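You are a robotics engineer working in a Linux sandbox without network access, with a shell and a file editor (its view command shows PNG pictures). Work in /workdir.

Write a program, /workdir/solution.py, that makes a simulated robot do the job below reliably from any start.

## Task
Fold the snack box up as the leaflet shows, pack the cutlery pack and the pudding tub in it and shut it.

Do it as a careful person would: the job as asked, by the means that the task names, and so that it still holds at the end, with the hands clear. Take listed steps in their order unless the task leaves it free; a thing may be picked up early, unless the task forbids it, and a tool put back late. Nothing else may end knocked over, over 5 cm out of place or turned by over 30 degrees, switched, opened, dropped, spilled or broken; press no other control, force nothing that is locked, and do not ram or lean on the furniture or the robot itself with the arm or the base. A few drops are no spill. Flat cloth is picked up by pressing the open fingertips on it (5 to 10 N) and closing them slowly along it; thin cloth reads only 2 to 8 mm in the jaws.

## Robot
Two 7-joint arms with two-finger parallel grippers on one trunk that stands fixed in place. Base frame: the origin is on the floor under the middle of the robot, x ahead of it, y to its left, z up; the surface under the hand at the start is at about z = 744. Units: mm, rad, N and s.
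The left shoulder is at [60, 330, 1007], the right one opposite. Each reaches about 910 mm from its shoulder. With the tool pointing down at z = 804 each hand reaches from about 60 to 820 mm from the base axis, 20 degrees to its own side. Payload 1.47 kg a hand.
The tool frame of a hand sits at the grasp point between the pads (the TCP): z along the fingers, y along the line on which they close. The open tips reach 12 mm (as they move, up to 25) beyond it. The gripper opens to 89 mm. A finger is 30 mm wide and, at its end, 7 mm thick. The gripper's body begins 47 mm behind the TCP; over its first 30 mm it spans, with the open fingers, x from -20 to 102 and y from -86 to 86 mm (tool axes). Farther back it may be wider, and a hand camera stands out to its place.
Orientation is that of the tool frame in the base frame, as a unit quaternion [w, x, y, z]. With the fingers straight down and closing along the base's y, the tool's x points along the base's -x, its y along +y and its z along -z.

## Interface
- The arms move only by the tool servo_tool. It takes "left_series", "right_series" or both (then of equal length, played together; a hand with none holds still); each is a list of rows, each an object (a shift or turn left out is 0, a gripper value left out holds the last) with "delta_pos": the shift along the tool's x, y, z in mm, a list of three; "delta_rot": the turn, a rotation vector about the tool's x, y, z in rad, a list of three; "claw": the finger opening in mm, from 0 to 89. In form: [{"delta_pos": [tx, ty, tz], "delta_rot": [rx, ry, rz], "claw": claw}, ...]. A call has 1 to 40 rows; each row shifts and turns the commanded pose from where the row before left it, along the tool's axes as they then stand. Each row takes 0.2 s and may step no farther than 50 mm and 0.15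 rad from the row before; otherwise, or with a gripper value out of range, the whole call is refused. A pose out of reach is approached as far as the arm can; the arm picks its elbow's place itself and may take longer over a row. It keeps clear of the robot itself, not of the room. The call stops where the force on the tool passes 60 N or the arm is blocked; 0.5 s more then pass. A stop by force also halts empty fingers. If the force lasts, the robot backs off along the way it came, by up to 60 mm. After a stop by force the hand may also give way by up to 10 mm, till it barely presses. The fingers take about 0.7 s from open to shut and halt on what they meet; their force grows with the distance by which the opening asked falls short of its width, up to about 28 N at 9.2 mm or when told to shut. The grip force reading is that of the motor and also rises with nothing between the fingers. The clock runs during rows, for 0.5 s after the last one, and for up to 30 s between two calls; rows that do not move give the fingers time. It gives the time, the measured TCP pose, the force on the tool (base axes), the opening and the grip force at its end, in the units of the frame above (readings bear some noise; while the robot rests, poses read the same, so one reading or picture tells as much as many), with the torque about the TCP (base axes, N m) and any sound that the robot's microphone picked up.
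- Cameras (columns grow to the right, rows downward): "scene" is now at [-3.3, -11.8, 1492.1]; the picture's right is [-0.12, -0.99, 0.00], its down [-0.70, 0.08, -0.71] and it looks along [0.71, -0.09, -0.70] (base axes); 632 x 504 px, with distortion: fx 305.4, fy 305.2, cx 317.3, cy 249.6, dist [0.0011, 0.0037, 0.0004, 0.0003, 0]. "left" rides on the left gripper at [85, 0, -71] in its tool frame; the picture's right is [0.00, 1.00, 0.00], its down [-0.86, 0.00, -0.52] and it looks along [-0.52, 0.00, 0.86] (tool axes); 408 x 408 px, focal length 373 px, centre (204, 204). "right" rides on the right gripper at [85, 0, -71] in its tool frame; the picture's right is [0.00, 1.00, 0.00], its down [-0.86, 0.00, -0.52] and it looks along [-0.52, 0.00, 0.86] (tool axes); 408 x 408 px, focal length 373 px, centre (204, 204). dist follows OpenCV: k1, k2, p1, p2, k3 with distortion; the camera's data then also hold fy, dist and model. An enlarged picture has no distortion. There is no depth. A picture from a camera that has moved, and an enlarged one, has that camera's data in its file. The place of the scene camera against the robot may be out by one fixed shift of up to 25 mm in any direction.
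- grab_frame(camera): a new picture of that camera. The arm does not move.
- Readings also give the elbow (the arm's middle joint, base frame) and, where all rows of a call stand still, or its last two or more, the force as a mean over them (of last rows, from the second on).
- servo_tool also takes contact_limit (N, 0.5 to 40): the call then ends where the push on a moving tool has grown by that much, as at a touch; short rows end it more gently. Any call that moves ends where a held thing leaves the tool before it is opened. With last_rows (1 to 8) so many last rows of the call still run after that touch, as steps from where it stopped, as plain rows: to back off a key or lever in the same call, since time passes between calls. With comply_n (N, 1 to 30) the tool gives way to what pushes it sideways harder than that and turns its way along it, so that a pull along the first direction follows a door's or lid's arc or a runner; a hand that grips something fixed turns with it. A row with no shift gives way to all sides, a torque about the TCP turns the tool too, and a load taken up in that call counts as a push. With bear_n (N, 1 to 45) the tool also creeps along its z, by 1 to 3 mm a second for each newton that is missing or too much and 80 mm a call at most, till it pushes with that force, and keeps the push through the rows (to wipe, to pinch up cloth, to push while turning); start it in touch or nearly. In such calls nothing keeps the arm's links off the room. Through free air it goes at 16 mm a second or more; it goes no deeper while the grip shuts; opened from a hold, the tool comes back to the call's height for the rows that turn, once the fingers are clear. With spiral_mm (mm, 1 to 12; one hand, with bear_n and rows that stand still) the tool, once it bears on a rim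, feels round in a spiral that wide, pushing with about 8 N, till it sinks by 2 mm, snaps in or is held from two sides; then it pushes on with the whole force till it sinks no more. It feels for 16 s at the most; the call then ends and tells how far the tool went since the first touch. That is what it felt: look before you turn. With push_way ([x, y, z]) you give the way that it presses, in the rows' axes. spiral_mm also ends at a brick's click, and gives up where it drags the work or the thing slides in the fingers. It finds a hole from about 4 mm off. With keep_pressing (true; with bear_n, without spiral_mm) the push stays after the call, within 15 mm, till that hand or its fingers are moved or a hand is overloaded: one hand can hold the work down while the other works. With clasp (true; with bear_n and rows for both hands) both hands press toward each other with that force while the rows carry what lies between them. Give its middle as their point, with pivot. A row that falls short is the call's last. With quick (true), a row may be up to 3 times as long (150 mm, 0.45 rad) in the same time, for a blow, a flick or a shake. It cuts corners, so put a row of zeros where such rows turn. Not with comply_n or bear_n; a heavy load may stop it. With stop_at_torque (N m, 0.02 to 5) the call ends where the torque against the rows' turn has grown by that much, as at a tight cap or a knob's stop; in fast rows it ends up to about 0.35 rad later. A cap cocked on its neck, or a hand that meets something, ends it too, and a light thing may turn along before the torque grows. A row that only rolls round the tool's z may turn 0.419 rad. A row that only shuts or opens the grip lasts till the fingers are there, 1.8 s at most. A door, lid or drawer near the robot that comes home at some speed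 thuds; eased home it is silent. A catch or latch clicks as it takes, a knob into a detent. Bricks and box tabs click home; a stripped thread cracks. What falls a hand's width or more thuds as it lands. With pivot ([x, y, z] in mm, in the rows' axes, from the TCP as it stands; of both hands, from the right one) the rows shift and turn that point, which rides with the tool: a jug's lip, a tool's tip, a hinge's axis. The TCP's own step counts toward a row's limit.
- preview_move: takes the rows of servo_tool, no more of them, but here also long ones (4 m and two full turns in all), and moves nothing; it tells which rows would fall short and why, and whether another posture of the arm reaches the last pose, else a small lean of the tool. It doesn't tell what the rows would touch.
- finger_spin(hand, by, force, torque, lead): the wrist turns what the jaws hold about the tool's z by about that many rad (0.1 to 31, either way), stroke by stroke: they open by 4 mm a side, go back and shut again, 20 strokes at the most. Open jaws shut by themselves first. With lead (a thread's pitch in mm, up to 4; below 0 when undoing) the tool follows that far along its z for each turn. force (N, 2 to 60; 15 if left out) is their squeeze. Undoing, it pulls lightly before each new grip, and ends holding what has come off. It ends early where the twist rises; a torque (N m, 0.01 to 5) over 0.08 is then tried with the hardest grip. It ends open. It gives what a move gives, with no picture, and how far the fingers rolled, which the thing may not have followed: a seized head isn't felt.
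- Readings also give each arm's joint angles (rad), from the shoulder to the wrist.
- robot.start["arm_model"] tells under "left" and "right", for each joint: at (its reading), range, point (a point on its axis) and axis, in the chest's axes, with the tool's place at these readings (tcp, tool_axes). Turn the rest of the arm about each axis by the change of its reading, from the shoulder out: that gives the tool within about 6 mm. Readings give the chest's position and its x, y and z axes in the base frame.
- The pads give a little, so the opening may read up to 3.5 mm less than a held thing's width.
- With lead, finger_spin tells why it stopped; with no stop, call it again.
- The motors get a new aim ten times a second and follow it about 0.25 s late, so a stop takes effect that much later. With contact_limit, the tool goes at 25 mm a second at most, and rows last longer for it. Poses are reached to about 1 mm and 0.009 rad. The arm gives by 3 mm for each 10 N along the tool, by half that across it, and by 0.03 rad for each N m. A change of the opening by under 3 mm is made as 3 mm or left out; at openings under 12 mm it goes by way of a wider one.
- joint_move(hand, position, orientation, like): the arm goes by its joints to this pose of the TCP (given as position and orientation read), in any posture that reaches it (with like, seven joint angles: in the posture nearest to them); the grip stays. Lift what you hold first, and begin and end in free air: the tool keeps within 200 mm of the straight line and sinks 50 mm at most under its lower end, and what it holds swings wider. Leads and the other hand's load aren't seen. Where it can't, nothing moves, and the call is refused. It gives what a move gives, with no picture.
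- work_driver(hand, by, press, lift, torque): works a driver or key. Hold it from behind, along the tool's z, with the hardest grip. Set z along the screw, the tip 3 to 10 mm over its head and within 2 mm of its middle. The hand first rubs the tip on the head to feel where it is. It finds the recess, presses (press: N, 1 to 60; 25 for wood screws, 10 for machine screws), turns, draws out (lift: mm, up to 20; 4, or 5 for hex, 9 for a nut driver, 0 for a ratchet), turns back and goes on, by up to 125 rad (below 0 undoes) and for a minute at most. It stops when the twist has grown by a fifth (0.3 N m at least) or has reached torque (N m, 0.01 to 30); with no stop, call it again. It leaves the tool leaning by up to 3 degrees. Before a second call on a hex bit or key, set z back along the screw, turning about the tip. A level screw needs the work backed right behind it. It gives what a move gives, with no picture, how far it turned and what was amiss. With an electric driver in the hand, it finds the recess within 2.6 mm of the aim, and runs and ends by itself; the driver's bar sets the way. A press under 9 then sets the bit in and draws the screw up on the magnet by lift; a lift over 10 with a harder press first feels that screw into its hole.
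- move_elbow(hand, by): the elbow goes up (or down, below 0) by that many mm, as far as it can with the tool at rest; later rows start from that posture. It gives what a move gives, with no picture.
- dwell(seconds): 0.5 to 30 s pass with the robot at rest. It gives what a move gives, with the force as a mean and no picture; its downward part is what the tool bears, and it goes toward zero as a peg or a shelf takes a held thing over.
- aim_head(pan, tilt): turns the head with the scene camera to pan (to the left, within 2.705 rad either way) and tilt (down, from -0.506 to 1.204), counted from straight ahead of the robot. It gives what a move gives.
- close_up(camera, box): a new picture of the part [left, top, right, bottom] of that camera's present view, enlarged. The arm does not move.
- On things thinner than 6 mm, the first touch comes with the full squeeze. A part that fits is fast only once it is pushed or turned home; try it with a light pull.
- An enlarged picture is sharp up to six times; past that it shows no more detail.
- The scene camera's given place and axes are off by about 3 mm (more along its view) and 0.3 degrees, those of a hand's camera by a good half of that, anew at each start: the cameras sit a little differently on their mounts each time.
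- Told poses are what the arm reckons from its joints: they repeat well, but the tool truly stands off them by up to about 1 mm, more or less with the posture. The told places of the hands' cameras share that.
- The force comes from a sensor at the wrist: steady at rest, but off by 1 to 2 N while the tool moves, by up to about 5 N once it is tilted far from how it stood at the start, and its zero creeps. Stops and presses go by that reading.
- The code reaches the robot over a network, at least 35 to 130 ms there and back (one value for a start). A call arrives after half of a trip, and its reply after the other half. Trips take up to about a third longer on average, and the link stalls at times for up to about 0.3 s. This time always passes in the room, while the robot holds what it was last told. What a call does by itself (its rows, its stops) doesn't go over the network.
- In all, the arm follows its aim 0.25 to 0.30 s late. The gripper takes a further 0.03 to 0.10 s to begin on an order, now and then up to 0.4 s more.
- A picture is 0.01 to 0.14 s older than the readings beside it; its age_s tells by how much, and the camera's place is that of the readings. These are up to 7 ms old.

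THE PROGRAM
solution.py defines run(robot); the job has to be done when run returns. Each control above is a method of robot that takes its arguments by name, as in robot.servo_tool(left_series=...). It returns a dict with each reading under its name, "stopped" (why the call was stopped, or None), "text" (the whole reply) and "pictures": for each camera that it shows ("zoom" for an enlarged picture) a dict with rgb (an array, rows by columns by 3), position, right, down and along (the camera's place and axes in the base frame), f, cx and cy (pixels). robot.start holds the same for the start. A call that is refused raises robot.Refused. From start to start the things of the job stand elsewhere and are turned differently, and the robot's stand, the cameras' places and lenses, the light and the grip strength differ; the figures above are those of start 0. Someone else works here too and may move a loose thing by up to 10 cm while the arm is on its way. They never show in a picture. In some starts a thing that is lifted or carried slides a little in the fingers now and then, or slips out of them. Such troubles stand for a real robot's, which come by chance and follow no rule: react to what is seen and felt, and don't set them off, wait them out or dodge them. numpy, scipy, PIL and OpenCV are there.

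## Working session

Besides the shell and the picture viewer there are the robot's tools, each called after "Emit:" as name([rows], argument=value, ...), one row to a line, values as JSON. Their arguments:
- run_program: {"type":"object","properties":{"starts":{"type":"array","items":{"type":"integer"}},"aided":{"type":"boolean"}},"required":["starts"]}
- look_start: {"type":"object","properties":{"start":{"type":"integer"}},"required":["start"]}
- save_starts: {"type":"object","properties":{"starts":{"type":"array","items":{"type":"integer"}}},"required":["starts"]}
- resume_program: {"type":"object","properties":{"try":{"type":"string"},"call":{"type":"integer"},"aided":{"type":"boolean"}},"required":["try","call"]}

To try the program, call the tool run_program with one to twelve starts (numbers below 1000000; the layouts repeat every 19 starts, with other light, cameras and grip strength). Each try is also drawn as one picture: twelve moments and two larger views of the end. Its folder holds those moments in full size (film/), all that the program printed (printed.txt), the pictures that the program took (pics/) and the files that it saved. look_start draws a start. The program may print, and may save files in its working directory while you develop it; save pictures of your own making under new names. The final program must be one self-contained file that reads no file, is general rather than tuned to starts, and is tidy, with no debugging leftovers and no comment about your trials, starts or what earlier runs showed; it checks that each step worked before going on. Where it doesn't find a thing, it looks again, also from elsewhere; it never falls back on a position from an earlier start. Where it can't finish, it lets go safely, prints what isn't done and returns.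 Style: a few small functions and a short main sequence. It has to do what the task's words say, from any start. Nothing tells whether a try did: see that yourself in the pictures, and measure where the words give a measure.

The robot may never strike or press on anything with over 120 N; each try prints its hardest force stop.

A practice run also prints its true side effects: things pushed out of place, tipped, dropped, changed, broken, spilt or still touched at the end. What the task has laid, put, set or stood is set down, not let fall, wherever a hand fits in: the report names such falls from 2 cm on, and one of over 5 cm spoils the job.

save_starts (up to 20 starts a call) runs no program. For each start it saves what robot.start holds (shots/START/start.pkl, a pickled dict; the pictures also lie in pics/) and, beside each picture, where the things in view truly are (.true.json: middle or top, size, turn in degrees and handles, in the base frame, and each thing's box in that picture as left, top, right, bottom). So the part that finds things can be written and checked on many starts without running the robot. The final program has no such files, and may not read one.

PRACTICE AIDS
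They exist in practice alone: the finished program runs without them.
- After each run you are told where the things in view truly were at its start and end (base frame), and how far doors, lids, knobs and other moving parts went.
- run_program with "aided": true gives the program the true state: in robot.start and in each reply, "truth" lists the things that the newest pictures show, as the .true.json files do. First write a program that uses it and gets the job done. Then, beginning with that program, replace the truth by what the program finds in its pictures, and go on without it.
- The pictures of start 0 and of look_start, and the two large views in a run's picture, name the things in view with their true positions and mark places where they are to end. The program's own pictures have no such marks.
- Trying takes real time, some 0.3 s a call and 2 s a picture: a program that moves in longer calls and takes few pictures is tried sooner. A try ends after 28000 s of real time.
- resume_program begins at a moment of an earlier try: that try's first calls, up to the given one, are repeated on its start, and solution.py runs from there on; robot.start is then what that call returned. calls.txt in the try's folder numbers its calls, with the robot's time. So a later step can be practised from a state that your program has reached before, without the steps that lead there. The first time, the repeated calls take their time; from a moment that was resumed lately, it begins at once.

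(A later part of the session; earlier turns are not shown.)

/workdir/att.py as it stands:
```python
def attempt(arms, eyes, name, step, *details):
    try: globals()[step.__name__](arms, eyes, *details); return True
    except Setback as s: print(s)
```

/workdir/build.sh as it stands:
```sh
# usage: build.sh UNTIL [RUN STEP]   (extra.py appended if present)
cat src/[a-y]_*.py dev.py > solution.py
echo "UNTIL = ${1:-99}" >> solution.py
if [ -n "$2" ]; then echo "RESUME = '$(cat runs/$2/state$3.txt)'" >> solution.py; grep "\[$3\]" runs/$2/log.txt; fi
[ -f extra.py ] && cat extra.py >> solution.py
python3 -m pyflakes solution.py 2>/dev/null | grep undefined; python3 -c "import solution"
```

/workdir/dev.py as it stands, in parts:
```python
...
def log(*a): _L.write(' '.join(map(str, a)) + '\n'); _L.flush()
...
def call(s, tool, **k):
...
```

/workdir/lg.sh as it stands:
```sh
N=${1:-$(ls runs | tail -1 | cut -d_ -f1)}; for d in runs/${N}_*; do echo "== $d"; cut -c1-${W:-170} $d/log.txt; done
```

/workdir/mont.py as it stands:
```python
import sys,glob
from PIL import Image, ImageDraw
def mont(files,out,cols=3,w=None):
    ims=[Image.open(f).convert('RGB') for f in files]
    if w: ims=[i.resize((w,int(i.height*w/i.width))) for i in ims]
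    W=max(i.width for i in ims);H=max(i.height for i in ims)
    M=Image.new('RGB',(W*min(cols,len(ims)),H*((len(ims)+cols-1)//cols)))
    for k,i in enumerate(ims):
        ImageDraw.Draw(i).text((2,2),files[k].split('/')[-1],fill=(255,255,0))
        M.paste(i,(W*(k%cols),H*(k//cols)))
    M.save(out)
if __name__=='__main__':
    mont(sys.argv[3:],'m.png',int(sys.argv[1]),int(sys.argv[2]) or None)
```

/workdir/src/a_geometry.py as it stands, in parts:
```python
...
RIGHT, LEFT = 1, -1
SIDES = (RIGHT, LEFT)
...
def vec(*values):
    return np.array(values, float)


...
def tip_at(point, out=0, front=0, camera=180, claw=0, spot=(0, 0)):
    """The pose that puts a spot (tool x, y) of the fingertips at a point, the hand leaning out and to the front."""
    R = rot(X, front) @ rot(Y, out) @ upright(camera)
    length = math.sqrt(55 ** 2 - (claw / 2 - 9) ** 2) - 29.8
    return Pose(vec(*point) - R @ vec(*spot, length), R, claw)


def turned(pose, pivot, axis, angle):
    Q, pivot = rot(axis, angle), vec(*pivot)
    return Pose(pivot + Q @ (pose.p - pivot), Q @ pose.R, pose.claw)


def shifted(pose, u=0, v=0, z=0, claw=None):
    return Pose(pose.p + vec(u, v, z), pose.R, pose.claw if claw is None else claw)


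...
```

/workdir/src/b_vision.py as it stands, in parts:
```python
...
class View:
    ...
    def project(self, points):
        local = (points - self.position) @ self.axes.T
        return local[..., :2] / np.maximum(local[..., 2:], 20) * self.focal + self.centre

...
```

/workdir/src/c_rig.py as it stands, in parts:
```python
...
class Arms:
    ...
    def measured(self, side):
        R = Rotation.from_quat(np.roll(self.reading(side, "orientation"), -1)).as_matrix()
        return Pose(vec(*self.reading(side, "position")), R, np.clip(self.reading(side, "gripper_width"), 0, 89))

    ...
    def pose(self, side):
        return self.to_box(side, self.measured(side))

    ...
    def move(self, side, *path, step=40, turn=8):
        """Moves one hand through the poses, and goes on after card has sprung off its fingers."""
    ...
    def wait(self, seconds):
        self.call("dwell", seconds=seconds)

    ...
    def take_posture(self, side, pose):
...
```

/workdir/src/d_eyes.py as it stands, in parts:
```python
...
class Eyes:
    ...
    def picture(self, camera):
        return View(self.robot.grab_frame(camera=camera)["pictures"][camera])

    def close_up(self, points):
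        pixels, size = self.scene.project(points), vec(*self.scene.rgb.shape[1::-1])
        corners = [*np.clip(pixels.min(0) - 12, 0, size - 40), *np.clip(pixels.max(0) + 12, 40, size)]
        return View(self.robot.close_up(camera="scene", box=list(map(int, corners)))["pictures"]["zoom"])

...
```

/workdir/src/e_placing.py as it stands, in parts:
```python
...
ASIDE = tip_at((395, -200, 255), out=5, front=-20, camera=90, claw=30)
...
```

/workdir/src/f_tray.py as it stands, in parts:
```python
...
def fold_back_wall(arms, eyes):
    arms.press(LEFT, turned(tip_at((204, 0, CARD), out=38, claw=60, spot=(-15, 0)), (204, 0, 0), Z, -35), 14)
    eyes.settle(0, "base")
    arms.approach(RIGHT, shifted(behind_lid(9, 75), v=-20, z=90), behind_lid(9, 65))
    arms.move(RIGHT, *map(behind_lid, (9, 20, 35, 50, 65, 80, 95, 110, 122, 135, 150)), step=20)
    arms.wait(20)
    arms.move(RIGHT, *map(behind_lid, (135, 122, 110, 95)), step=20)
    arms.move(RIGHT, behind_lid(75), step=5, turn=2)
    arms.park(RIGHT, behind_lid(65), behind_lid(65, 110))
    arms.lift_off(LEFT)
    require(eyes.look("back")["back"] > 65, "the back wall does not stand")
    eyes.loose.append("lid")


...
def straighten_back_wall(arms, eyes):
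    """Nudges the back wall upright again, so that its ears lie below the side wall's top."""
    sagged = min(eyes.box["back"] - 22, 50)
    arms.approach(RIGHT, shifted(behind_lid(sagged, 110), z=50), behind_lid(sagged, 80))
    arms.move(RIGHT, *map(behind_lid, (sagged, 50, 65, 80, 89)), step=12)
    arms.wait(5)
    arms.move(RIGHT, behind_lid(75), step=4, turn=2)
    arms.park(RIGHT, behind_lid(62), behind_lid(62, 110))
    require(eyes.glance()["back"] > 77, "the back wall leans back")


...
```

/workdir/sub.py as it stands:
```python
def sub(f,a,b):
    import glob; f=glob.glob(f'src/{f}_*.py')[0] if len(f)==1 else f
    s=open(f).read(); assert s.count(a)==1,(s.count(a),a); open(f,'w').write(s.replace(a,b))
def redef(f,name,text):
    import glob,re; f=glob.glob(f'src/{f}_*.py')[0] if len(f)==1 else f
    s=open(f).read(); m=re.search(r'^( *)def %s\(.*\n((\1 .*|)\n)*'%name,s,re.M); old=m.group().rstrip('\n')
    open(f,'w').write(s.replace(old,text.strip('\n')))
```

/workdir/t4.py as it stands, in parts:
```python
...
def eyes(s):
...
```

Emit:
run_program(starts=[0,6,13,16], aided=true)

```text
start 0: the program ran to its end; ended at 662 s after 296 calls; force stops 0; side effects: none; picture: runs/062_start0/film.png
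truly, at the start (base frame, mm): snack box middle [567.0, -161.0, 745.0], turned -94.0 degrees; cutlery pack middle [766.0, 165.0, 762.0], turned -161.0 degrees; snack box inside top [571.0, -162.0, 746.0], turned -94.0 degrees; pudding tub middle [685.0, 54.0, 772.0], turned 111.0 degrees; snack box left inner wall middle [582.0, 36.0, 745.0], turned to 0.0 degrees (shut 90.0, open 0.0); snack box left front ear middle [489.0, -31.0, 746.0], turned to -0.0 degrees (shut 90.0, open 0.0); snack box left wall top middle [580.0, 3.0, 745.0], turned to -0.1 degrees (shut 90.0, open 0.0); snack box front wall middle [478.0, -154.0, 746.0], turned to -0.0 degrees (shut 90.0, open 0.0); snack box left outer wall middle [577.0, -30.0, 745.0], turned to -0.0 degrees (shut 90.0, open 0.0); snack box right front ear middle [469.0, -279.0, 746.0], turned to -0.0 degrees (shut 90.0, open 0.0); snack box right outer wall middle [556.0, -293.0, 745.0], turned to 0.0 degrees (shut 90.0, open 0.0); snack box right wall top middle [554.0, -326.0, 746.0], turned to -0.0 degrees (shut 90.0, open 0.0); snack box left back ear middle [664.0, -44.0, 745.0], turned to 0.0 degrees (shut 90.0, open 0.0); snack box right inner wall middle [551.0, -359.0, 746.0], turned to -0.0 degrees (shut 90.0, open 0.0); white kitchen board middle [747.0, 115.0, 749.0], turned 111.0 degrees; snack box back wall middle [656.0, -168.0, 745.0], turned to 0.1 degrees (shut 90.0, open 0.0)
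truly, at the end (base frame, mm): snack box middle [542.0, 97.0, 750.0], turned -106.0 degrees; cutlery pack middle [579.0, 85.0, 761.0], turned 73.0 degrees; snack box inside top [546.0, 96.0, 751.0], turned -106.0 degrees; pudding tub middle [686.0, 51.0, 770.0], turned 112.0 degrees; snack box right lid wing middle [564.0, -33.0, 870.0], turned to 3.2 degrees (shut 90.0, open 0.0); snack box left lid wing middle [628.0, 189.0, 877.0], turned to 0.1 degrees (shut 90.0, open 0.0); snack box right wall top middle [513.0, 1.0, 809.0], turned to 88.1 degrees (shut 90.0, open 0.0); snack box left wall top middle [566.0, 191.0, 815.0], turned to 88.6 degrees (shut 90.0, open 0.0); snack box right outer wall middle [514.0, -1.0, 778.0], turned to 89.6 degrees (shut 90.0, open 0.0); snack box right front ear middle [483.0, 10.0, 776.0], turned to 89.5 degrees (shut 90.0, open 0.0); snack box right inner wall middle [515.0, 4.0, 779.0], turned to 91.2 degrees (shut 90.0, open 0.0); snack box left outer wall middle [568.0, 193.0, 784.0], turned to 89.6 degrees (shut 90.0, open 0.0); snack box left front ear middle [536.0, 200.0, 782.0], turned to 89.5 degrees (shut 90.0, open 0.0); snack box left inner wall middle [567.0, 189.0, 785.0], turned to 90.8 degrees (shut 90.0, open 0.0); snack box tuck flap middle [596.0, 75.0, 957.0], turned to 0.6 degrees (shut 90.0, open 0.0); snack box lid middle [597.0, 78.0, 872.0], turned to -1.3 degrees (shut 90.0, open 0.0)
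truly, parts that move: snack box left inner wall turns from 90 (shut) to 0 (open) degrees: 0 at the start, -0.4 to 105.6 on the way, 90.8 at the end; snack box left front ear turns from 90 (shut) to 0 (open) degrees: -0 at the start, -14 to 161.4 on the way, 89.5 at the end; snack box left wall top turns from 90 (shut) to 0 (open) degrees: -0.1 at the start, -0.5 to 103.2 on the way, 88.6 at the end; snack box front wall turns from 90 (shut) to 0 (open) degrees: -0 at the start, -0.2 to 144.8 on the way, 89 at the end; snack box left outer wall turns from 90 (shut) to 0 (open) degrees: -0 at the start, -1.6 to 90.6 on the way, 89.6 at the end; snack box right front ear turns from 90 (shut) to 0 (open) degrees: -0 at the start, -14 to 159.2 on the way, 89.5 at the end; snack box right outer wall turns from 90 (shut) to 0 (open) degrees: 0 at the start, 0 to 90.6 on the way, 89.6 at the end; snack box right wall top turns from 90 (shut) to 0 (open) degrees: -0 at the start, -0.1 to 97.4 on the way, 88.1 at the end
Trying to pack the cutlery pack: the cutlery pack is not seen in the box.
Trying to pack the cutlery pack: stopped in row 4 (left hand): the arm was blocked; the commanded pose is now the measured one.
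Trying to pack the cutlery pack: stopped in row 4 (left hand): the arm was blocked (hand on something outside); the commanded pose is now the measured one.

start 6: the program ran to its end; ended at 643 s after 265 calls; force stops 0; side effects: none; picture: runs/062_start6/film.png
truly, at the start (base frame, mm): snack box middle [428.0, -80.0, 743.0], turned -77.0 degrees; cutlery pack middle [473.0, 196.0, 760.0], turned 89.0 degrees; snack box inside top [432.0, -79.0, 744.0], turned -77.0 degrees; pudding tub middle [396.0, 310.0, 768.0], turned 1.0 degrees; snack box right outer wall middle [457.0, -209.0, 743.0], turned to 0.0 degrees (shut 90.0, open 0.0); snack box back wall middle [516.0, -61.0, 743.0], turned to 0.0 degrees (shut 90.0, open 0.0); snack box front wall middle [341.0, -100.0, 743.0], turned to -0.0 degrees (shut 90.0, open 0.0); snack box right back ear middle [541.0, -182.0, 743.0], turned to 0.0 degrees (shut 90.0, open 0.0); snack box right wall top middle [465.0, -242.0, 743.0], turned to -0.0 degrees (shut 90.0, open 0.0); snack box right front ear middle [370.0, -221.0, 743.0], turned to -0.0 degrees (shut 90.0, open 0.0); white kitchen board middle [432.0, 230.0, 747.0], turned 1.0 degrees; snack box right inner wall middle [472.0, -274.0, 743.0], turned to -0.0 degrees (shut 90.0, open 0.0); snack box left inner wall middle [385.0, 113.0, 743.0], turned to -0.0 degrees (shut 90.0, open 0.0); snack box lid middle [602.0, -41.0, 743.0], turned to -0.0 degrees (shut 90.0, open 0.0); snack box left outer wall middle [399.0, 48.0, 743.0], turned to 0.0 degrees (shut 90.0, open 0.0); snack box left wall top middle [392.0, 81.0, 743.0], turned to -0.0 degrees (shut 90.0, open 0.0)
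truly, at the end (base frame, mm): snack box middle [423.0, -175.0, 743.0], turned -104.0 degrees; cutlery pack middle [462.0, 185.0, 758.0], turned 86.0 degrees; snack box inside top [427.0, -176.0, 744.0], turned -104.0 degrees; pudding tub middle [392.0, 302.0, 768.0], turned -2.0 degrees; snack box left inner wall middle [463.0, -9.0, 811.0], turned to 1.3 degrees (shut 90.0, open 0.0); snack box right inner wall middle [383.0, -341.0, 810.0], turned to 1.3 degrees (shut 90.0, open 0.0); snack box left lid wing middle [508.0, -76.0, 864.0], turned to 0.5 degrees (shut 90.0, open 0.0); snack box right lid wing middle [451.0, -301.0, 864.0], turned to 8.4 degrees (shut 90.0, open 0.0); snack box left wall top middle [458.0, -32.0, 787.0], turned to 1.3 degrees (shut 90.0, open 0.0); snack box right wall top middle [388.0, -319.0, 787.0], turned to 1.3 degrees (shut 90.0, open 0.0); white kitchen board middle [424.0, 221.0, 746.0], turned -2.0 degrees; snack box left outer wall middle [452.0, -55.0, 764.0], turned to 43.5 degrees (shut 90.0, open 0.0); snack box right outer wall middle [394.0, -295.0, 764.0], turned to 42.9 degrees (shut 90.0, open 0.0); snack box left front ear middle [413.0, -73.0, 773.0], turned to 95.1 degrees (shut 90.0, open 0.0); snack box right front ear middle [367.0, -260.0, 773.0], turned to 95.8 degrees (shut 90.0, open 0.0); snack box left back ear middle [478.0, -89.0, 773.0], turned to 94.8 degrees (shut 90.0, open 0.0)
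truly, parts that move: snack box right outer wall turns from 90 (shut) to 0 (open) degrees: 0 at the start, 0 to 79.5 on the way, 42.9 at the end; snack box back wall turns from 90 (shut) to 0 (open) degrees: 0 at the start, -0.1 to 93.6 on the way, 88.8 at the end; snack box front wall turns from 90 (shut) to 0 (open) degrees: -0 at the start, -0 to 145.6 on the way, 86.9 at the end; snack box right back ear turns from 90 (shut) to 0 (open) degrees: 0 at the start, -18.3 to 154.2 on the way, 90.1 at the end; snack box right wall top turns from 90 (shut) to 0 (open) degrees: -0 at the start, -0 to 6.6 on the way, 1.3 at the end; snack box right front ear turns from 90 (shut) to 0 (open) degrees: -0 at the start, -17.4 to 160.6 on the way, 95.8 at the end; snack box right inner wall turns from 90 (shut) to 0 (open) degrees: -0 at the start, -0 to 6 on the way, 1.3 at the end; snack box left inner wall turns from 90 (shut) to 0 (open) degrees: -0 at the start, -0.2 to 5.6 on the way, 1.3 at the end
Trying to slide the blank to the table's edge: stopped in row 10 (left hand): the arm was blocked (forearm on something outside); the commanded pose is now the measured one.
Trying to slide the blank to the table's edge: stopped in row 11 (left hand): the arm was blocked; the commanded pose is now the measured one.
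Trying to lock the right wall: the back wall leans back.
Trying to lock the right wall: the back wall leans back.
Trying to lock the right wall: the back wall leans back.

start 13: the program ran to its end; ended at 190 s after 97 calls; force stops 0; side effects: pressed on wallx- with the arm or base; picture: runs/062_start13/film.png
truly, at the start (base frame, mm): snack box middle [571.0, -302.0, 734.0], turned -168.0 degrees; cutlery pack middle [478.0, 179.0, 750.0], turned -108.0 degrees; snack box inside top [572.0, -306.0, 735.0], turned -168.0 degrees; pudding tub middle [518.0, 48.0, 759.0], turned 164.0 degrees; white kitchen board middle [507.0, 134.0, 737.0], turned 164.0 degrees; snack box right inner wall middle [377.0, -342.0, 734.0], turned to -0.0 degrees (shut 90.0, open 0.0); snack box right wall top middle [409.0, -335.0, 734.0], turned to -0.0 degrees (shut 90.0, open 0.0); snack box right front ear middle [432.0, -241.0, 734.0], turned to -0.0 degrees (shut 90.0, open 0.0); snack box right outer wall middle [442.0, -329.0, 734.0], turned to -0.0 degrees (shut 90.0, open 0.0); snack box right back ear middle [467.0, -413.0, 734.0], turned to 0.0 degrees (shut 90.0, open 0.0); snack box front wall middle [553.0, -215.0, 734.0], turned to 0.0 degrees (shut 90.0, open 0.0); snack box right lid wing middle [494.0, -501.0, 734.0], turned to 0.0 degrees (shut 90.0, open 0.0); snack box back wall middle [589.0, -390.0, 734.0], turned to -0.0 degrees (shut 90.0, open 0.0)
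truly, at the end (base frame, mm): snack box middle [529.0, -292.0, 735.0], turned -154.0 degrees; cutlery pack middle [478.0, 179.0, 750.0], turned -108.0 degrees; snack box inside top [531.0, -295.0, 736.0], turned -154.0 degrees; pudding tub middle [518.0, 48.0, 759.0], turned 164.0 degrees; snack box right inner wall middle [351.0, -380.0, 735.0], turned to 0.0 degrees (shut 90.0, open 0.0); snack box right wall top middle [381.0, -365.0, 735.0], turned to 0.0 degrees (shut 90.0, open 0.0); snack box right back ear middle [457.0, -426.0, 735.0], turned to 0.0 degrees (shut 90.0, open 0.0); snack box right outer wall middle [411.0, -351.0, 735.0], turned to -0.0 degrees (shut 90.0, open 0.0); snack box right lid wing middle [505.0, -504.0, 735.0], turned to 0.1 degrees (shut 90.0, open 0.0); snack box right front ear middle [378.0, -268.0, 735.0], turned to 0.0 degrees (shut 90.0, open 0.0); white kitchen board middle [507.0, 134.0, 737.0], turned 164.0 degrees; snack box back wall middle [569.0, -372.0, 735.0], turned to 0.0 degrees (shut 90.0, open 0.0); snack box front wall middle [489.0, -212.0, 735.0], turned to -0.1 degrees (shut 90.0, open 0.0); snack box lid middle [608.0, -451.0, 735.0], turned to 0.0 degrees (shut 90.0, open 0.0); snack box tuck flap middle [646.0, -528.0, 735.0], turned to 0.0 degrees (shut 90.0, open 0.0); snack box left front ear middle [601.0, -158.0, 735.0], turned to 0.1 degrees (shut 90.0, open 0.0)
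truly, parts that move: snack box right inner wall turns from 90 (shut) to 0 (open) degrees: -0 at the start, -0 to -0 on the way, 0 at the end; snack box right wall top turns from 90 (shut) to 0 (open) degrees: -0 at the start, -0 to -0 on the way, 0 at the end; snack box right front ear turns from 90 (shut) to 0 (open) degrees: -0 at the start, -0 to -0 on the way, 0 at the end; snack box right outer wall turns from 90 (shut) to 0 (open) degrees: -0 at the start, -0 to -0 on the way, -0 at the end; snack box right back ear turns from 90 (shut) to 0 (open) degrees: 0 at the start, 0 to 0 on the way, 0 at the end; snack box front wall turns from 90 (shut) to 0 (open) degrees: 0 at the start, -0.2 to 0 on the way, -0.1 at the end; snack box right lid wing turns from 90 (shut) to 0 (open) degrees: 0 at the start, 0 to 0.1 on the way, 0.1 at the end; snack box back wall turns from 90 (shut) to 0 (open) degrees: -0 at the start, -0 to 0.1 on the way, 0 at the end
Trying to slide the blank to the table's edge: stopped in row 6 (left hand): the arm was blocked (forearm on something outside); the commanded pose is now the measured one.
Trying to slide the blank to the table's edge: stopped in row 6 (left hand): the arm was blocked (forearm on something outside); the commanded pose is now the measured one.
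Trying to slide the blank to the table's edge: stopped in row 5 (left hand): the arm was blocked (forearm on something outside); the commanded pose is now the measured one.

start 16: the program ran to its end; ended at 699 s after 310 calls; force stops 0; side effects: none; picture: runs/062_start16/film.png
truly, at the start (base frame, mm): snack box middle [620.0, -347.0, 744.0], turned -43.0 degrees; cutlery pack middle [705.0, 94.0, 760.0], turned -96.0 degrees; snack box inside top [623.0, -344.0, 745.0], turned -43.0 degrees; pudding tub middle [771.0, -26.0, 769.0], turned 176.0 degrees; snack box left front ear middle [469.0, -327.0, 744.0], turned to -0.0 degrees (shut 90.0, open 0.0); snack box left outer wall middle [523.0, -258.0, 744.0], turned to -0.0 degrees (shut 90.0, open 0.0); snack box left wall top middle [498.0, -235.0, 744.0], turned to -0.0 degrees (shut 90.0, open 0.0); snack box left inner wall middle [474.0, -213.0, 744.0], turned to -0.0 degrees (shut 90.0, open 0.0); snack box front wall middle [559.0, -413.0, 744.0], turned to 0.0 degrees (shut 90.0, open 0.0); snack box left back ear middle [588.0, -198.0, 744.0], turned to 0.0 degrees (shut 90.0, open 0.0); snack box back wall middle [681.0, -281.0, 744.0], turned to -0.0 degrees (shut 90.0, open 0.0); snack box right front ear middle [652.0, -496.0, 744.0], turned to -0.0 degrees (shut 90.0, open 0.0); snack box left lid wing middle [656.0, -137.0, 744.0], turned to 0.0 degrees (shut 90.0, open 0.0); snack box right outer wall middle [717.0, -437.0, 744.0], turned to -0.0 degrees (shut 90.0, open 0.0); snack box lid middle [740.0, -216.0, 744.0], turned to 0.0 degrees (shut 90.0, open 0.0); snack box right wall top middle [741.0, -459.0, 744.0], turned to -0.0 degrees (shut 90.0,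 open 0.0)
truly, at the end (base frame, mm): snack box middle [542.0, 45.0, 744.0], turned -99.0 degrees; cutlery pack middle [583.0, 37.0, 754.0], turned -99.0 degrees; snack box inside top [546.0, 44.0, 745.0], turned -99.0 degrees; snack box right lid wing middle [582.0, -78.0, 865.0], turned to 6.9 degrees (shut 90.0, open 0.0); snack box left lid wing middle [620.0, 150.0, 865.0], turned to 0.3 degrees (shut 90.0, open 0.0); snack box right wall top middle [527.0, -53.0, 806.0], turned to 88.7 degrees (shut 90.0, open 0.0); snack box left wall top middle [557.0, 142.0, 806.0], turned to 88.2 degrees (shut 90.0, open 0.0); snack box tuck flap middle [604.0, 35.0, 949.0], turned to 0.3 degrees (shut 90.0, open 0.0); snack box right outer wall middle [527.0, -55.0, 775.0], turned to 89.6 degrees (shut 90.0, open 0.0); snack box right inner wall middle [528.0, -50.0, 776.0], turned to 90.6 degrees (shut 90.0, open 0.0); snack box left outer wall middle [558.0, 145.0, 775.0], turned to 89.6 degrees (shut 90.0, open 0.0); snack box left inner wall middle [557.0, 140.0, 776.0], turned to 91.1 degrees (shut 90.0, open 0.0); snack box lid middle [602.0, 36.0, 863.0], turned to -0.6 degrees (shut 90.0, open 0.0); snack box right front ear middle [495.0, -48.0, 774.0], turned to 89.5 degrees (shut 90.0, open 0.0); snack box back wall middle [601.0, 36.0, 775.0], turned to 89.2 degrees (shut 90.0, open 0.0); white kitchen board middle [742.0, 56.0, 747.0], turned 176.0 degrees
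truly, parts that move: snack box left front ear turns from 90 (shut) to 0 (open) degrees: -0 at the start, -5.4 to 160.2 on the way, 89.5 at the end; snack box left outer wall turns from 90 (shut) to 0 (open) degrees: -0 at the start, -0.4 to 90.6 on the way, 89.6 at the end; snack box left wall top turns from 90 (shut) to 0 (open) degrees: -0 at the start, -0.5 to 103.2 on the way, 88.2 at the end; snack box left inner wall turns from 90 (shut) to 0 (open) degrees: -0 at the start, -0.4 to 105.5 on the way, 91.1 at the end; snack box front wall turns from 90 (shut) to 0 (open) degrees: 0 at the start, 0 to 140.4 on the way, 89.3 at the end; snack box left back ear turns from 90 (shut) to 0 (open) degrees: 0 at the start, -16.7 to 161.3 on the way, 89.5 at the end; snack box back wall turns from 90 (shut) to 0 (open) degrees: -0 at the start, -0 to 93.3 on the way, 89.2 at the end; snack box right front ear turns from 90 (shut) to 0 (open) degrees: -0 at the start, -5.4 to 161.1 on the way, 89.5 at the end
Trying to lock the right wall: the back wall leans back.
Trying to pack the cutlery pack: the cutlery pack is not seen in the box.
Trying to pack the cutlery pack: stopped in row 2 (left hand): the arm was blocked; the commanded pose is now the measured one.
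Trying to pack the cutlery pack: stopped in row 2 (left hand): the arm was blocked; the commanded pose is now the measured one.
```

```bash
cd /workdir; sh lg.sh | grep -v -e bias -e 'find the' -e 'held thing'
```

```text
== runs/062_start0
  box 568 -161 -94.6 err 0.6 -0.2 -0.6 z-0.2
#16 t=40 [2] slide the blank to the table's edge
  box 568 -161 -94.7 err 0.6 0.0 -0.7 z-0.2
  drag to [ 495. -175. -100.] [[157, 62], [-157, -62]]
  box 500 -164 -103.8 err -1.5 0.0 0.2 z-0.2
  box 501 -164 -103.8 err 0.1 0.0 0.0 z-0.2
#48 t=94 [3] raise the front wall
  box 503 -164 -104.7 err 0.5 0.2 -0.0 z-0.2 front=60/86
#64 t=138 [4] slide the blank within easy reach
  box 504 -164 -104.7 err 1.0 0.2 -0.0 z-0.2
  drag to [ 520. -190. -100.] [[157, -62], [-157, 62]]
  box 524 -182 -102.6 err 1.0 -0.2 0.4 z-0.2
  box 524 -182 -102.6 err 0.5 -0.4 -0.0 z-0.2
#93 t=188 [5] break the back crease
  box 523 -182 -102.6 err -0.0 -0.4 -0.0 z-0.2
  box 523 -182 -102.6 err -9.8 1.6 -0.1 z-31.2 front=84/72
#113 t=229 [6] raise the back wall
  box 512 -177 -107.1 err -0.2 -0.2 0.1 z-0.2 back=89 Rbe=0/-8 Lbe=0/-8
#130 t=285 [7] turn the left ears in
  box 512 -177 -106.8 err -0.1 -0.5 0.2 z-0.2 back=67 lid=4 Rbe=0/-7 Lo=45/44 Lfe=90/96 Lbe=94/95
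#153 t=369 [8] turn the right ears in
  box 513 -176 -106.8 err -0.2 0.2 -0.0 z-0.2 back=68 lid=-8 Ro=44/43 Rfe=90/95 Rbe=90/91 Lo=44/43 Lfe=90/95 Lbe=90/94
#176 t=457 [9] lock the right wall
  heard#203 roll_side+23 click, click
  box 516 -178 -106.0 err 3.2 -1.8 0.7 z-0.2 lid=-8 Lo=43/43 Lfe=90/95 Lbe=90/94
#210 t=528 [10] lock the left wall
  heard#230 roll_side+23 click, click
  box 516 -177 -106.2 err 1.2 -0.3 -0.3 z-0.2 lid=-8
#238 t=576 [11] pack the cutlery pack
  heard#257 pack+18 thud
  box 545 106 -106.8 err 2.9 8.6 -1.0 z-5.2 lid=-10/-1
!! Trying to pack the cutlery pack: the cutlery pack is not seen in the box.
  box 546 106 -106.8 err 3.9 8.6 -1.0 z-5.2 lid=-10
  stop#275 search_table+4 stopped in row 4 (left hand): the arm was blocked; the comma
!! Trying to pack the cutlery pack: stopped in row 4 (left hand): the arm was blocked; the commanded pose is now the measured one.
  stop#279 attempt+10 stopped in row 4 (left hand): the arm was blocked; the comma
  box 547 106 -107.0 err 4.4 8.6 -1.2 z-5.2 lid=-10
  stop#288 search_table+4 stopped in row 4 (left hand): the arm was blocked (hand on s
!! Trying to pack the cutlery pack: stopped in row 4 (left hand): the arm was blocked (hand on something outside); the commanded pose is now the measured one.
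  stop#292 attempt+10 stopped in row 4 (left hand): the arm was blocked; the comma
GAVE UP
== runs/062_start13
  box 571 -303 -168.1 err -0.2 -0.7 0.4 z-2.1
#16 t=41 [2] slide the blank to the table's edge
  box 571 -302 -168.1 err -0.2 -0.2 0.4 z-2.1
  drag to [ 420. -265.  -95.] [[93, 236], [-157, -62]]
  stop#37 drag+14 stopped in row 6 (left hand): the arm was blocked (forearm o
!! Trying to slide the blank to the table's edge: stopped in row 6 (left hand): the arm was blocked (forearm on something outside); the commanded pose is now the measured
  stop#41 attempt+10 stopped in row 4 (left hand): the arm was blocked (forearm o
  stop#44 attempt+10 stopped in row 2 (left hand): the arm was blocked (forearm o
  box 564 -300 -165.5 err -0.7 -0.4 0.4 z-3.1
  box 565 -300 -165.5 err 0.0 -0.4 0.4 z-3.1
  drag to [ 420. -265.  -95.] [[93, 236], [-157, -62]]
  stop#65 drag+14 stopped in row 6 (left hand): the arm was blocked (forearm o
!! Trying to slide the blank to the table's edge: stopped in row 6 (left hand): the arm was blocked (forearm on something outside); the commanded pose is now the measured
  stop#69 attempt+10 stopped in row 4 (left hand): the arm was blocked (forearm o
  stop#72 attempt+10 stopped in row 2 (left hand): the arm was blocked (forearm o
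  box 550 -296 -161.6 err -0.5 -0.5 0.6 z-3.1
  box 550 -296 -161.7 err -1.0 -0.5 0.5 z-3.1
  drag to [ 420. -265.  -95.] [[93, 236], [-157, -62]]
  stop#90 drag+14 stopped in row 5 (left hand): the arm was blocked (forearm o
!! Trying to slide the blank to the table's edge: stopped in row 5 (left hand): the arm was blocked (forearm on something outside); the commanded pose is now the measured
  stop#94 attempt+10 stopped in row 3 (left hand): the arm was blocked (forearm o
  stop#97 attempt+10 stopped in row 2 (left hand): the arm was blocked (forearm o
  box 550 -296 -161.7 err 20.9 -4.8 -8.2 z-3.1
GAVE UP
== runs/062_start16
  box 622 -348 -43.1 err 2.2 0.4 -0.1 z1.0
#16 t=38 [2] slide the blank to the table's edge
  box 623 -348 -43.1 err 2.8 0.4 -0.1 z1.0
  drag to [ 525. -235. -100.] [[157, -62], [-157, 62]]
  box 520 -231 -100.8 err 0.2 2.9 -0.4 z1.0
  box 521 -234 -100.6 err 1.4 0.1 -0.3 z1.0
#47 t=100 [3] raise the front wall
  box 525 -232 -104.0 err 1.9 0.0 -0.4 z1.0 front=60/83
#62 t=142 [4] slide the blank within easy reach
  box 525 -232 -104.0 err 1.2 0.3 -0.4 z1.0
  drag to [ 550. -235.  -95.] [[157, 62], [-157, -62]]
  box 551 -234 -93.7 err 2.8 0.5 -0.7 z1.0
  box 549 -234 -93.6 err 1.0 -0.2 -0.2 z1.0
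#94 t=192 [5] break the back crease
  box 549 -234 -93.7 err 0.8 -0.2 -0.2 z1.0
  box 550 -234 -93.7 err -8.7 0.5 -0.3 z-29.0 front=84/72
#113 t=233 [6] raise the back wall
  box 543 -228 -98.8 err 1.4 -0.7 -0.2 z1.0 back=87 Rbe=0/-5 Lbe=0/-5
#130 t=288 [7] turn the left ears in
  box 542 -229 -98.8 err 0.4 -0.6 -0.2 z1.0 back=66 lid=1 Lo=45/43 Lfe=90/96 Lbe=87/96
#153 t=372 [8] turn the right ears in
  box 543 -228 -98.9 err 0.5 -0.2 -0.1 z1.0 back=65 lid=2 Ro=45/44 Rfe=90/96 Rbe=92/92 Lo=44/43 Lfe=90/95 Lbe=90/96
#176 t=456 [9] lock the right wall
!! Trying to lock the right wall: the back wall leans back.
  box 543 -228 -99.1 err -0.4 -0.5 -0.6 z1.0 back=78 lid=11 Ro=45/43 Rfe=90/96 Lo=43/43 Lfe=90/95 Lbe=90/96
  heard#222 roll_side+23 click, click
  box 546 -228 -98.9 err 3.0 -0.9 -0.1 z1.0 lid=-1 Rw=0/7 Lo=42/43 Lfe=90/95 Lbe=90/96
#229 t=570 [10] lock the left wall
  heard#249 roll_side+23 click, click
  box 547 -228 -99.3 err 1.3 -0.2 -0.5 z1.0 lid=-1 Rw=0/7
#257 t=618 [11] pack the cutlery pack
  heard#276 pack+18 thud
  box 667 48 -98.6 err 124.8 3.0 0.4 z1.0 lid=123/-1 Rw=0/7
!! Trying to pack the cutlery pack: the cutlery pack is not seen in the box.
  stop#288 attempt+10 stopped in row 9 (left hand): the arm was blocked; the comma
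  box 675 47 -100.1 err 132.5 2.7 -1.2 z1.0 lid=123/-1 Rw=0/7
  stop#292 search_table+4 stopped in row 2 (left hand): the arm was blocked; the comma
!! Trying to pack the cutlery pack: stopped in row 2 (left hand): the arm was blocked; the commanded pose is now the measured one.
  stop#296 attempt+10 stopped in row 3 (left hand): the arm was blocked; the comma
  stop#299 attempt+10 stopped in row 3 (left hand): the arm was blocked; the comma
  box 675 51 -100.1 err 132.5 6.7 -1.2 z1.0 lid=123/-1 Rw=0/7
  stop#303 search_table+4 stopped in row 2 (left hand): the arm was blocked; the comma
!! Trying to pack the cutlery pack: stopped in row 2 (left hand): the arm was blocked; the commanded pose is now the measured one.
  stop#307 attempt+10 stopped in row 3 (left hand): the arm was blocked; the comma
  stop#310 attempt+10 stopped in row 3 (left hand): the arm was blocked; the comma
GAVE UP
== runs/062_start6
  box 428 -80 -77.2 err 0.1 -0.2 0.2 z-1.0
#16 t=40 [2] slide the blank to the table's edge
  box 428 -81 -77.2 err 0.1 -0.4 0.2 z-1.0
  drag to [ 375. -310.  -90.] [[157, 62], [-157, -62]]
  stop#34 drag+14 stopped in row 10 (left hand): the arm was blocked (forearm 
!! Trying to slide the blank to the table's edge: stopped in row 10 (left hand): the arm was blocked (forearm on something outside); the commanded pose is now the measure
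  box 383 -299 -91.6 err -0.7 -4.6 0.2 z-1.0
  box 383 -299 -91.6 err -0.7 -4.6 0.2 z-1.0
  drag to [ 375. -310.  -90.] [[157, 62], [-157, -62]]
  stop#62 drag+14 stopped in row 11 (left hand): the arm was blocked; the comm
!! Trying to slide the blank to the table's edge: stopped in row 11 (left hand): the arm was blocked; the commanded pose is now the measured one.
  box 374 -311 -89.7 err -1.0 -4.3 0.1 z-1.0
  box 375 -311 -89.6 err -0.8 -4.3 0.2 z-1.0
  box 374 -307 -89.8 err -1.5 0.1 -0.0 z-1.0
#83 t=153 [3] raise the front wall
  box 376 -307 -90.9 err -1.5 -0.4 -0.1 z-1.0 front=70/86 Rfe=0/-6 Lfe=0/-6
#97 t=196 [4] slide the blank within easy reach
  box 376 -307 -90.9 err -1.7 -0.2 -0.1 z-1.0 Rfe=0/-6 Lfe=0/-6
  drag to [ 450. -175. -100.] [[157, 62], [-157, -62]]
  box 453 -184 -99.9 err -0.3 2.1 -0.2 z-1.0 Rfe=0/-6 Lfe=0/-6
  box 451 -186 -99.7 err -2.3 -0.0 0.1 z-1.0 Rfe=0/-6 Lfe=0/-6
#127 t=249 [5] break the back crease
  box 451 -186 -99.7 err -2.5 0.2 0.1 z-1.0 Rfe=0/-6 Lfe=0/-6
  box 449 -185 -99.7 err -11.5 1.5 0.1 z-30.0 front=84/72 Rfe=0/-6 Lfe=0/-6
#146 t=288 [6] raise the back wall
  box 434 -180 -104.7 err -2.4 -0.2 0.3 z-1.0 back=89 Rfe=0/-6 Rbe=0/-7
#163 t=344 [7] turn the left ears in
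  box 432 -180 -104.4 err -2.4 -0.1 0.6 z-1.0 back=68 lid=4 Rfe=0/-6 Rbe=0/-5 Lo=45/44 Lfe=90/95 Lbe=96
#186 t=428 [8] turn the right ears in
  box 429 -179 -103.8 err -3.5 -0.1 0.3 z-1.0 back=68 lid=-8 Ro=44/43 Rfe=90/96 Rbe=90 Lo=44/44 Lfe=90/95 Lbe=90/95
#209 t=512 [9] lock the right wall
!! Trying to lock the right wall: the back wall leans back.
  box 426 -176 -103.6 err -4.1 0.5 0.2 z-1.0 back=76 lid=14 Ro=45/43 Rfe=90/96 Lo=45/44 Lfe=90/95 Lbe=90/95
!! Trying to lock the right wall: the back wall leans back.
  box 423 -176 -103.6 err -3.8 0.5 -0.1 z-1.0 back=70 lid=26 Ro=45/43 Rfe=90/96 Rw=0/8 Lo=44/44 Lfe=90/95
!! Trying to lock the right wall: the back wall leans back.
GAVE UP
```

```bash
cd /workdir && python3 - <<'E'
from sub import *
sub('f','''    eyes.loose.append("lid")\n''','')
sub('f','(sagged, 50, 65, 80, 89)','(sagged, 50, 65, 80, 86)')
E
cat att.py - > extra.py <<'E'
VERBOSE=('pack',)
PICS=('pack+1','pack+3','pack+4')
def pack(arms,eyes,thing):
    arms.wait(.5); p=arms.pose(LEFT); log(p.claw,np.round(p.R,2).tolist())
    for u,v,z in ((0,0,20),(0,0,40),(0,-25,110),(60,-30,110),(130,-35,110)):
        arms.move(LEFT,shifted(p,u,v,z),step=25)
E
sh build.sh 11 062_start16 11; sed -n 268,278p runs/062_start16/calls.txt
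```

```text
#257 t=618 [11] pack the cutlery pack
268 633.9 s servo_tool
269 635.2 s servo_tool
270 639.8 s servo_tool
271 645.0 s servo_tool
272 646.1 s servo_tool
273 649.9 s servo_tool
274 652.4 s servo_tool
275 654.0 s joint_move
276 657.9 s servo_tool
277 658.9 s joint_move
278 659.0 s close_up
```

Emit:
resume_program(try="062_start16", call=272, aided=true)

```text
start 16: the program ran to its end; ended at 668 s after 12 calls; force stops 0; side effects: snack box front is still touched; snack box back is still touched; picture: runs/063_start16/film.png
truly, at the start (base frame, mm): snack box middle [620.0, -347.0, 744.0], turned -43.0 degrees; cutlery pack middle [705.0, 94.0, 760.0], turned -96.0 degrees; snack box inside top [623.0, -344.0, 745.0], turned -43.0 degrees; pudding tub middle [771.0, -26.0, 769.0], turned 176.0 degrees; snack box left front ear middle [469.0, -327.0, 744.0], turned to -0.0 degrees (shut 90.0, open 0.0); snack box left outer wall middle [523.0, -258.0, 744.0], turned to -0.0 degrees (shut 90.0, open 0.0); snack box left wall top middle [498.0, -235.0, 744.0], turned to -0.0 degrees (shut 90.0, open 0.0); snack box left inner wall middle [474.0, -213.0, 744.0], turned to -0.0 degrees (shut 90.0, open 0.0); snack box front wall middle [559.0, -413.0, 744.0], turned to 0.0 degrees (shut 90.0, open 0.0); snack box left back ear middle [588.0, -198.0, 744.0], turned to 0.0 degrees (shut 90.0, open 0.0); snack box back wall middle [681.0, -281.0, 744.0], turned to -0.0 degrees (shut 90.0, open 0.0); snack box right front ear middle [652.0, -496.0, 744.0], turned to -0.0 degrees (shut 90.0, open 0.0); snack box left lid wing middle [656.0, -137.0, 744.0], turned to 0.0 degrees (shut 90.0, open 0.0); snack box right outer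 wall middle [717.0, -437.0, 744.0], turned to -0.0 degrees (shut 90.0, open 0.0); snack box lid middle [740.0, -216.0, 744.0], turned to 0.0 degrees (shut 90.0, open 0.0); snack box right wall top middle [741.0, -459.0, 744.0], turned to -0.0 degrees (shut 90.0, open 0.0)
truly, at the end (base frame, mm): snack box middle [531.0, -95.0, 855.0], turned -99.0 degrees; cutlery pack middle [570.0, -101.0, 865.0], turned -99.0 degrees; snack box inside top [535.0, -96.0, 856.0], turned -99.0 degrees; pudding tub middle [771.0, -26.0, 769.0], turned 176.0 degrees; snack box back wall middle [590.0, -105.0, 887.0], turned to 86.8 degrees (shut 90.0, open 0.0); snack box front wall middle [471.0, -85.0, 885.0], turned to 86.5 degrees (shut 90.0, open 0.0); snack box lid middle [594.0, -105.0, 975.0], turned to -0.2 degrees (shut 90.0, open 0.0); snack box left inner wall middle [546.0, 0.0, 886.0], turned to 90.6 degrees (shut 90.0, open 0.0); snack box left back ear middle [581.0, -3.0, 886.0], turned to 89.5 degrees (shut 90.0, open 0.0); snack box right inner wall middle [515.0, -190.0, 887.0], turned to 90.7 degrees (shut 90.0, open 0.0); snack box left outer wall middle [547.0, 5.0, 886.0], turned to 89.5 degrees (shut 90.0, open 0.0); snack box right outer wall middle [514.0, -195.0, 887.0], turned to 89.5 degrees (shut 90.0, open 0.0); snack box right wall top middle [514.0, -192.0, 918.0], turned to 88.6 degrees (shut 90.0, open 0.0); snack box right front ear middle [481.0, -187.0, 886.0], turned to 89.5 degrees (shut 90.0, open 0.0); snack box left lid wing middle [613.0, 9.0, 976.0], turned to 1.1 degrees (shut 90.0, open 0.0); snack box right lid wing middle [573.0, -219.0, 977.0], turned to 6.0 degrees (shut 90.0, open 0.0)
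truly, parts that move: snack box left front ear turns from 90 (shut) to 0 (open) degrees: -0 at the start, -4 to 160.5 on the way, 89.5 at the end; snack box left outer wall turns from 90 (shut) to 0 (open) degrees: -0 at the start, -0.2 to 90.4 on the way, 89.5 at the end; snack box left wall top turns from 90 (shut) to 0 (open) degrees: -0 at the start, -0.6 to 103.5 on the way, 88.8 at the end; snack box left inner wall turns from 90 (shut) to 0 (open) degrees: -0 at the start, -0.4 to 107.3 on the way, 90.6 at the end; snack box front wall turns from 90 (shut) to 0 (open) degrees: 0 at the start, 0 to 139.5 on the way, 86.5 at the end; snack box left back ear turns from 90 (shut) to 0 (open) degrees: 0 at the start, -13 to 153.5 on the way, 89.5 at the end; snack box back wall turns from 90 (shut) to 0 (open) degrees: -0 at the start, -0 to 91.7 on the way, 86.8 at the end; snack box right front ear turns from 90 (shut) to 0 (open) degrees: -0 at the start, -4 to 162.2 on the way, 89.5 at the end
```

```bash
cd /workdir && sh lg.sh; python3 mont.py 3 480 $(ls runs/063_start16/pics/*zoom.png | tail -6)
```

```text
== runs/063_start16
#257 t=0 [11] pack the cutlery pack
   #258 +1 r F-0.3,0.1,-0.3 l F0.8,-0.2,0.3 front=86 back=87 Ro=90 Rt=89 Ri=91 Rbe=90 Lo=90 Lt=89 Li=91 Lfe=90 Lbe=90
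40.3 [[-1.0, 0.0, 0.0], [0.0, 0.87, 0.5], [-0.0, 0.5, -0.87]]
   #260 +3 l@0.7,34.1,35.2 r F-0.2,0.2,-0.3 l F1.0,-0.5,-0.6
   #262 +3 l@-0.1,33.9,55.7 r F-0.3,0.2,-0.3 l F0.8,-0.4,-0.2
   #264 +3 l@-0.8,9.4,128.1 r F-0.5,0.3,-0.4 l F0.8,-0.7,0.5
   #266 +3 l@60.2,4.7,127.6 r F-0.3,0.4,-0.5 l F0.7,-0.8,0.1
   #268 +3 l@129.4,-1.0,128.1 r F-0.3,0.2,-0.3 l F1.4,-0.4,0.3
END #269 t=668
```

View /workdir/m.png

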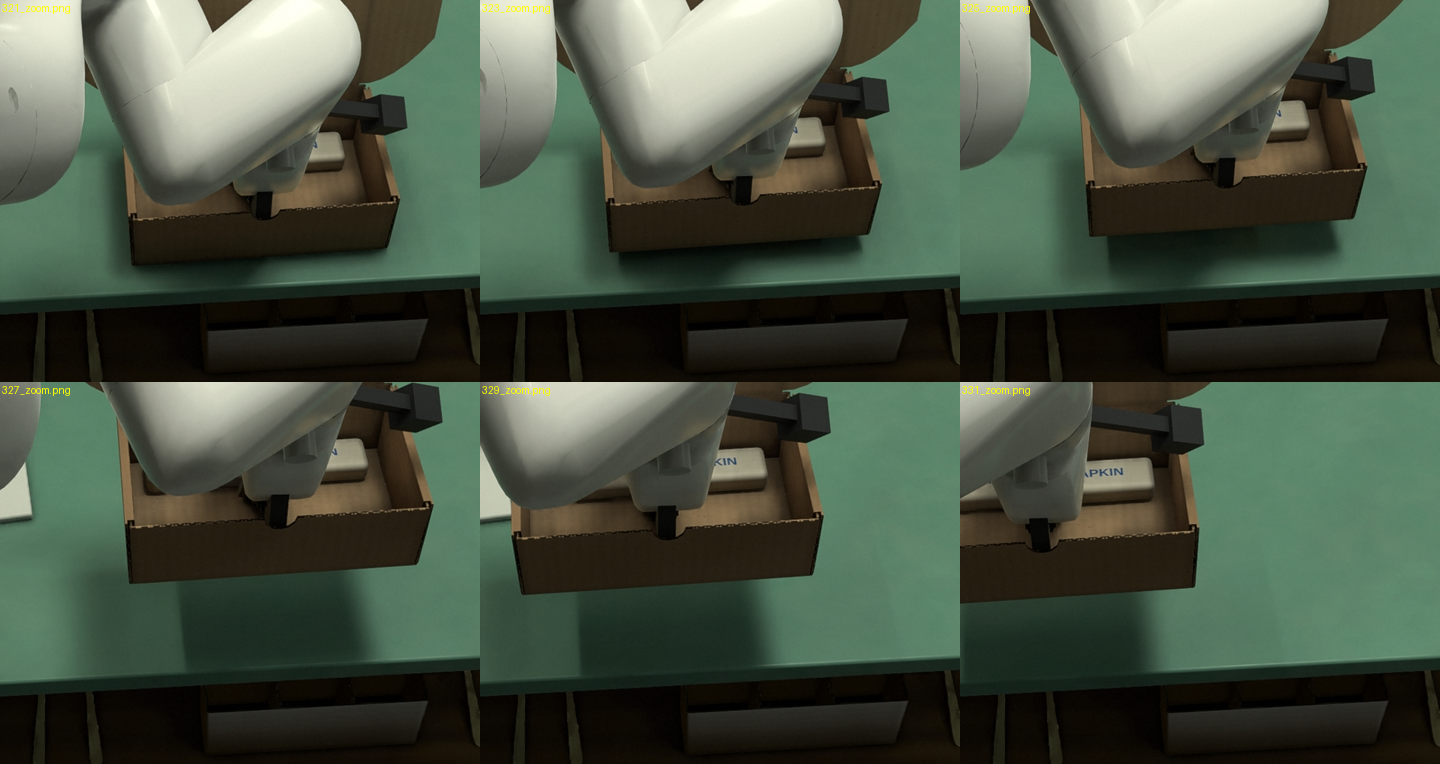

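```bash
cd /workdir && cat att.py - > extra.py <<'E'
def survey(arms,eyes):
    for side in SIDES: arms.take_posture(side, ASIDE)
    arms.call("aim_head", pan=-.25, tilt=0.9); eyes.scene=eyes.picture('scene'); out=[]
    for claw in (36,0,68):
        arms.move(LEFT, tip_at((0,40,170),0,0,90,claw), tip_at((0,40,170),0,50,90,claw)) if False else None
        arms.move(RIGHT, tip_at((0,40,170),0,0,180,claw), turned(tip_at((0,40,170),88,0,180,claw),(0,40,170),X,32)); arms.wait(1)
        p=arms.measured(RIGHT); v=eyes.close_up(p.p-40*p.R[:,2]+100*vec(X,Y,-X,-Y))
        L=math.sqrt(55 ** 2 - (claw / 2 - 9) ** 2) - 29.8
        b,y=np.mgrid[160:-10:-.4,-100:100:.4]; P=p.p+y[...,None]*p.R[:,1]+(L-b[...,None])*p.R[:,2]
        im=np.clip(cv2.remap(v.rgb,v.project(P).astype(np.float32),None,1)*1.8,0,255); im[::25]*=.6; im[:,::25]*=.6; im[400]=im[:,250]=(255,0,0); out.append(im)
    cv2.imwrite('g.png',np.hstack(out)[...,::-1])
E
sh build.sh 0
```

```text
(no output)
```

Emit:
run_program(starts=[10], aided=true)

```text
start 10: the program ran to its end; ended at 36 s after 13 calls; force stops 0; side effects: none; picture: runs/064_start10/film.png
truly, at the start (base frame, mm): snack box middle [490.0, -201.0, 739.0], turned -92.0 degrees; cutlery pack middle [656.0, 57.0, 755.0], turned 11.0 degrees; snack box inside top [494.0, -201.0, 740.0], turned -92.0 degrees; pudding tub middle [751.0, 156.0, 764.0], turned -77.0 degrees; snack box right outer wall middle [484.0, -333.0, 739.0], turned to -0.0 degrees (shut 90.0, open 0.0); snack box right back ear middle [572.0, -329.0, 739.0], turned to 0.0 degrees (shut 90.0, open 0.0); snack box right wall top middle [483.0, -366.0, 739.0], turned to -0.0 degrees (shut 90.0, open 0.0); snack box back wall middle [579.0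, -205.0, 739.0], turned to -0.0 degrees (shut 90.0, open 0.0); snack box right inner wall middle [481.0, -399.0, 739.0], turned to 0.0 degrees (shut 90.0, open 0.0); snack box right front ear middle [397.0, -321.0, 739.0], turned to -0.0 degrees (shut 90.0, open 0.0); snack box right lid wing middle [664.0, -324.0, 739.0], turned to 0.0 degrees (shut 90.0, open 0.0); snack box front wall middle [401.0, -197.0, 739.0], turned to 0.0 degrees (shut 90.0, open 0.0); snack box lid middle [668.0, -209.0, 739.0], turned to 0.0 degrees (shut 90.0, open 0.0); snack box left inner wall middle [498.0, -3.0, 739.0], turned to 0.0 degrees (shut 90.0, open 0.0); snack box left back ear middle [583.0, -80.0, 739.0], turned to 0.0 degrees (shut 90.0, open 0.0); snack box left outer wall middle [496.0, -69.0, 739.0], turned to -0.0 degrees (shut 90.0, open 0.0)
truly, at the end (base frame, mm): snack box middle [490.0, -201.0, 739.0], turned -92.0 degrees; cutlery pack middle [656.0, 57.0, 755.0], turned 11.0 degrees; snack box inside top [494.0, -201.0, 740.0], turned -92.0 degrees; pudding tub middle [751.0, 156.0, 764.0], turned -77.0 degrees; snack box front wall middle [401.0, -197.0, 739.0], turned to 0.0 degrees (shut 90.0, open 0.0); snack box left front ear middle [407.0, -73.0, 739.0], turned to -0.0 degrees (shut 90.0, open 0.0); snack box left outer wall middle [496.0, -69.0, 739.0], turned to -0.0 degrees (shut 90.0, open 0.0); snack box back wall middle [579.0, -205.0, 739.0], turned to -0.0 degrees (shut 90.0, open 0.0); snack box right front ear middle [397.0, -321.0, 739.0], turned to -0.0 degrees (shut 90.0, open 0.0); snack box right outer wall middle [484.0, -333.0, 739.0], turned to -0.0 degrees (shut 90.0, open 0.0); snack box left wall top middle [497.0, -36.0,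 739.0], turned to 0.0 degrees (shut 90.0, open 0.0); snack box left back ear middle [583.0, -80.0, 739.0], turned to 0.0 degrees (shut 90.0, open 0.0); snack box right wall top middle [483.0, -366.0, 739.0], turned to -0.0 degrees (shut 90.0, open 0.0); snack box left inner wall middle [498.0, -3.0, 739.0], turned to 0.0 degrees (shut 90.0, open 0.0); snack box right inner wall middle [481.0, -399.0, 739.0], turned to 0.0 degrees (shut 90.0, open 0.0); snack box lid middle [668.0, -209.0, 739.0], turned to 0.0 degrees (shut 90.0, open 0.0)
truly, parts that move: snack box right outer wall turns from 90 (shut) to 0 (open) degrees: -0 at the start, -0 to -0 on the way, -0 at the end; snack box right back ear turns from 90 (shut) to 0 (open) degrees: 0 at the start, 0 to 0 on the way, 0 at the end; snack box right wall top turns from 90 (shut) to 0 (open) degrees: -0 at the start, -0 to -0 on the way, -0 at the end; snack box back wall turns from 90 (shut) to 0 (open) degrees: -0 at the start, -0 to -0 on the way, -0 at the end; snack box right inner wall turns from 90 (shut) to 0 (open) degrees: 0 at the start, 0 to 0 on the way, 0 at the end; snack box right front ear turns from 90 (shut) to 0 (open) degrees: -0 at the start, -0 to -0 on the way, -0 at the end; snack box right lid wing turns from 90 (shut) to 0 (open) degrees: 0 at the start, 0 to 0 on the way, 0 at the end; snack box front wall turns from 90 (shut) to 0 (open) degrees: 0 at the start, 0 to 0 on the way, 0 at the end
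[ WARN:0@33.568] global loadsave.cpp:1063 imwrite_ Unsupported depth image for selected encoder is fallbacked to CV_8U.
```

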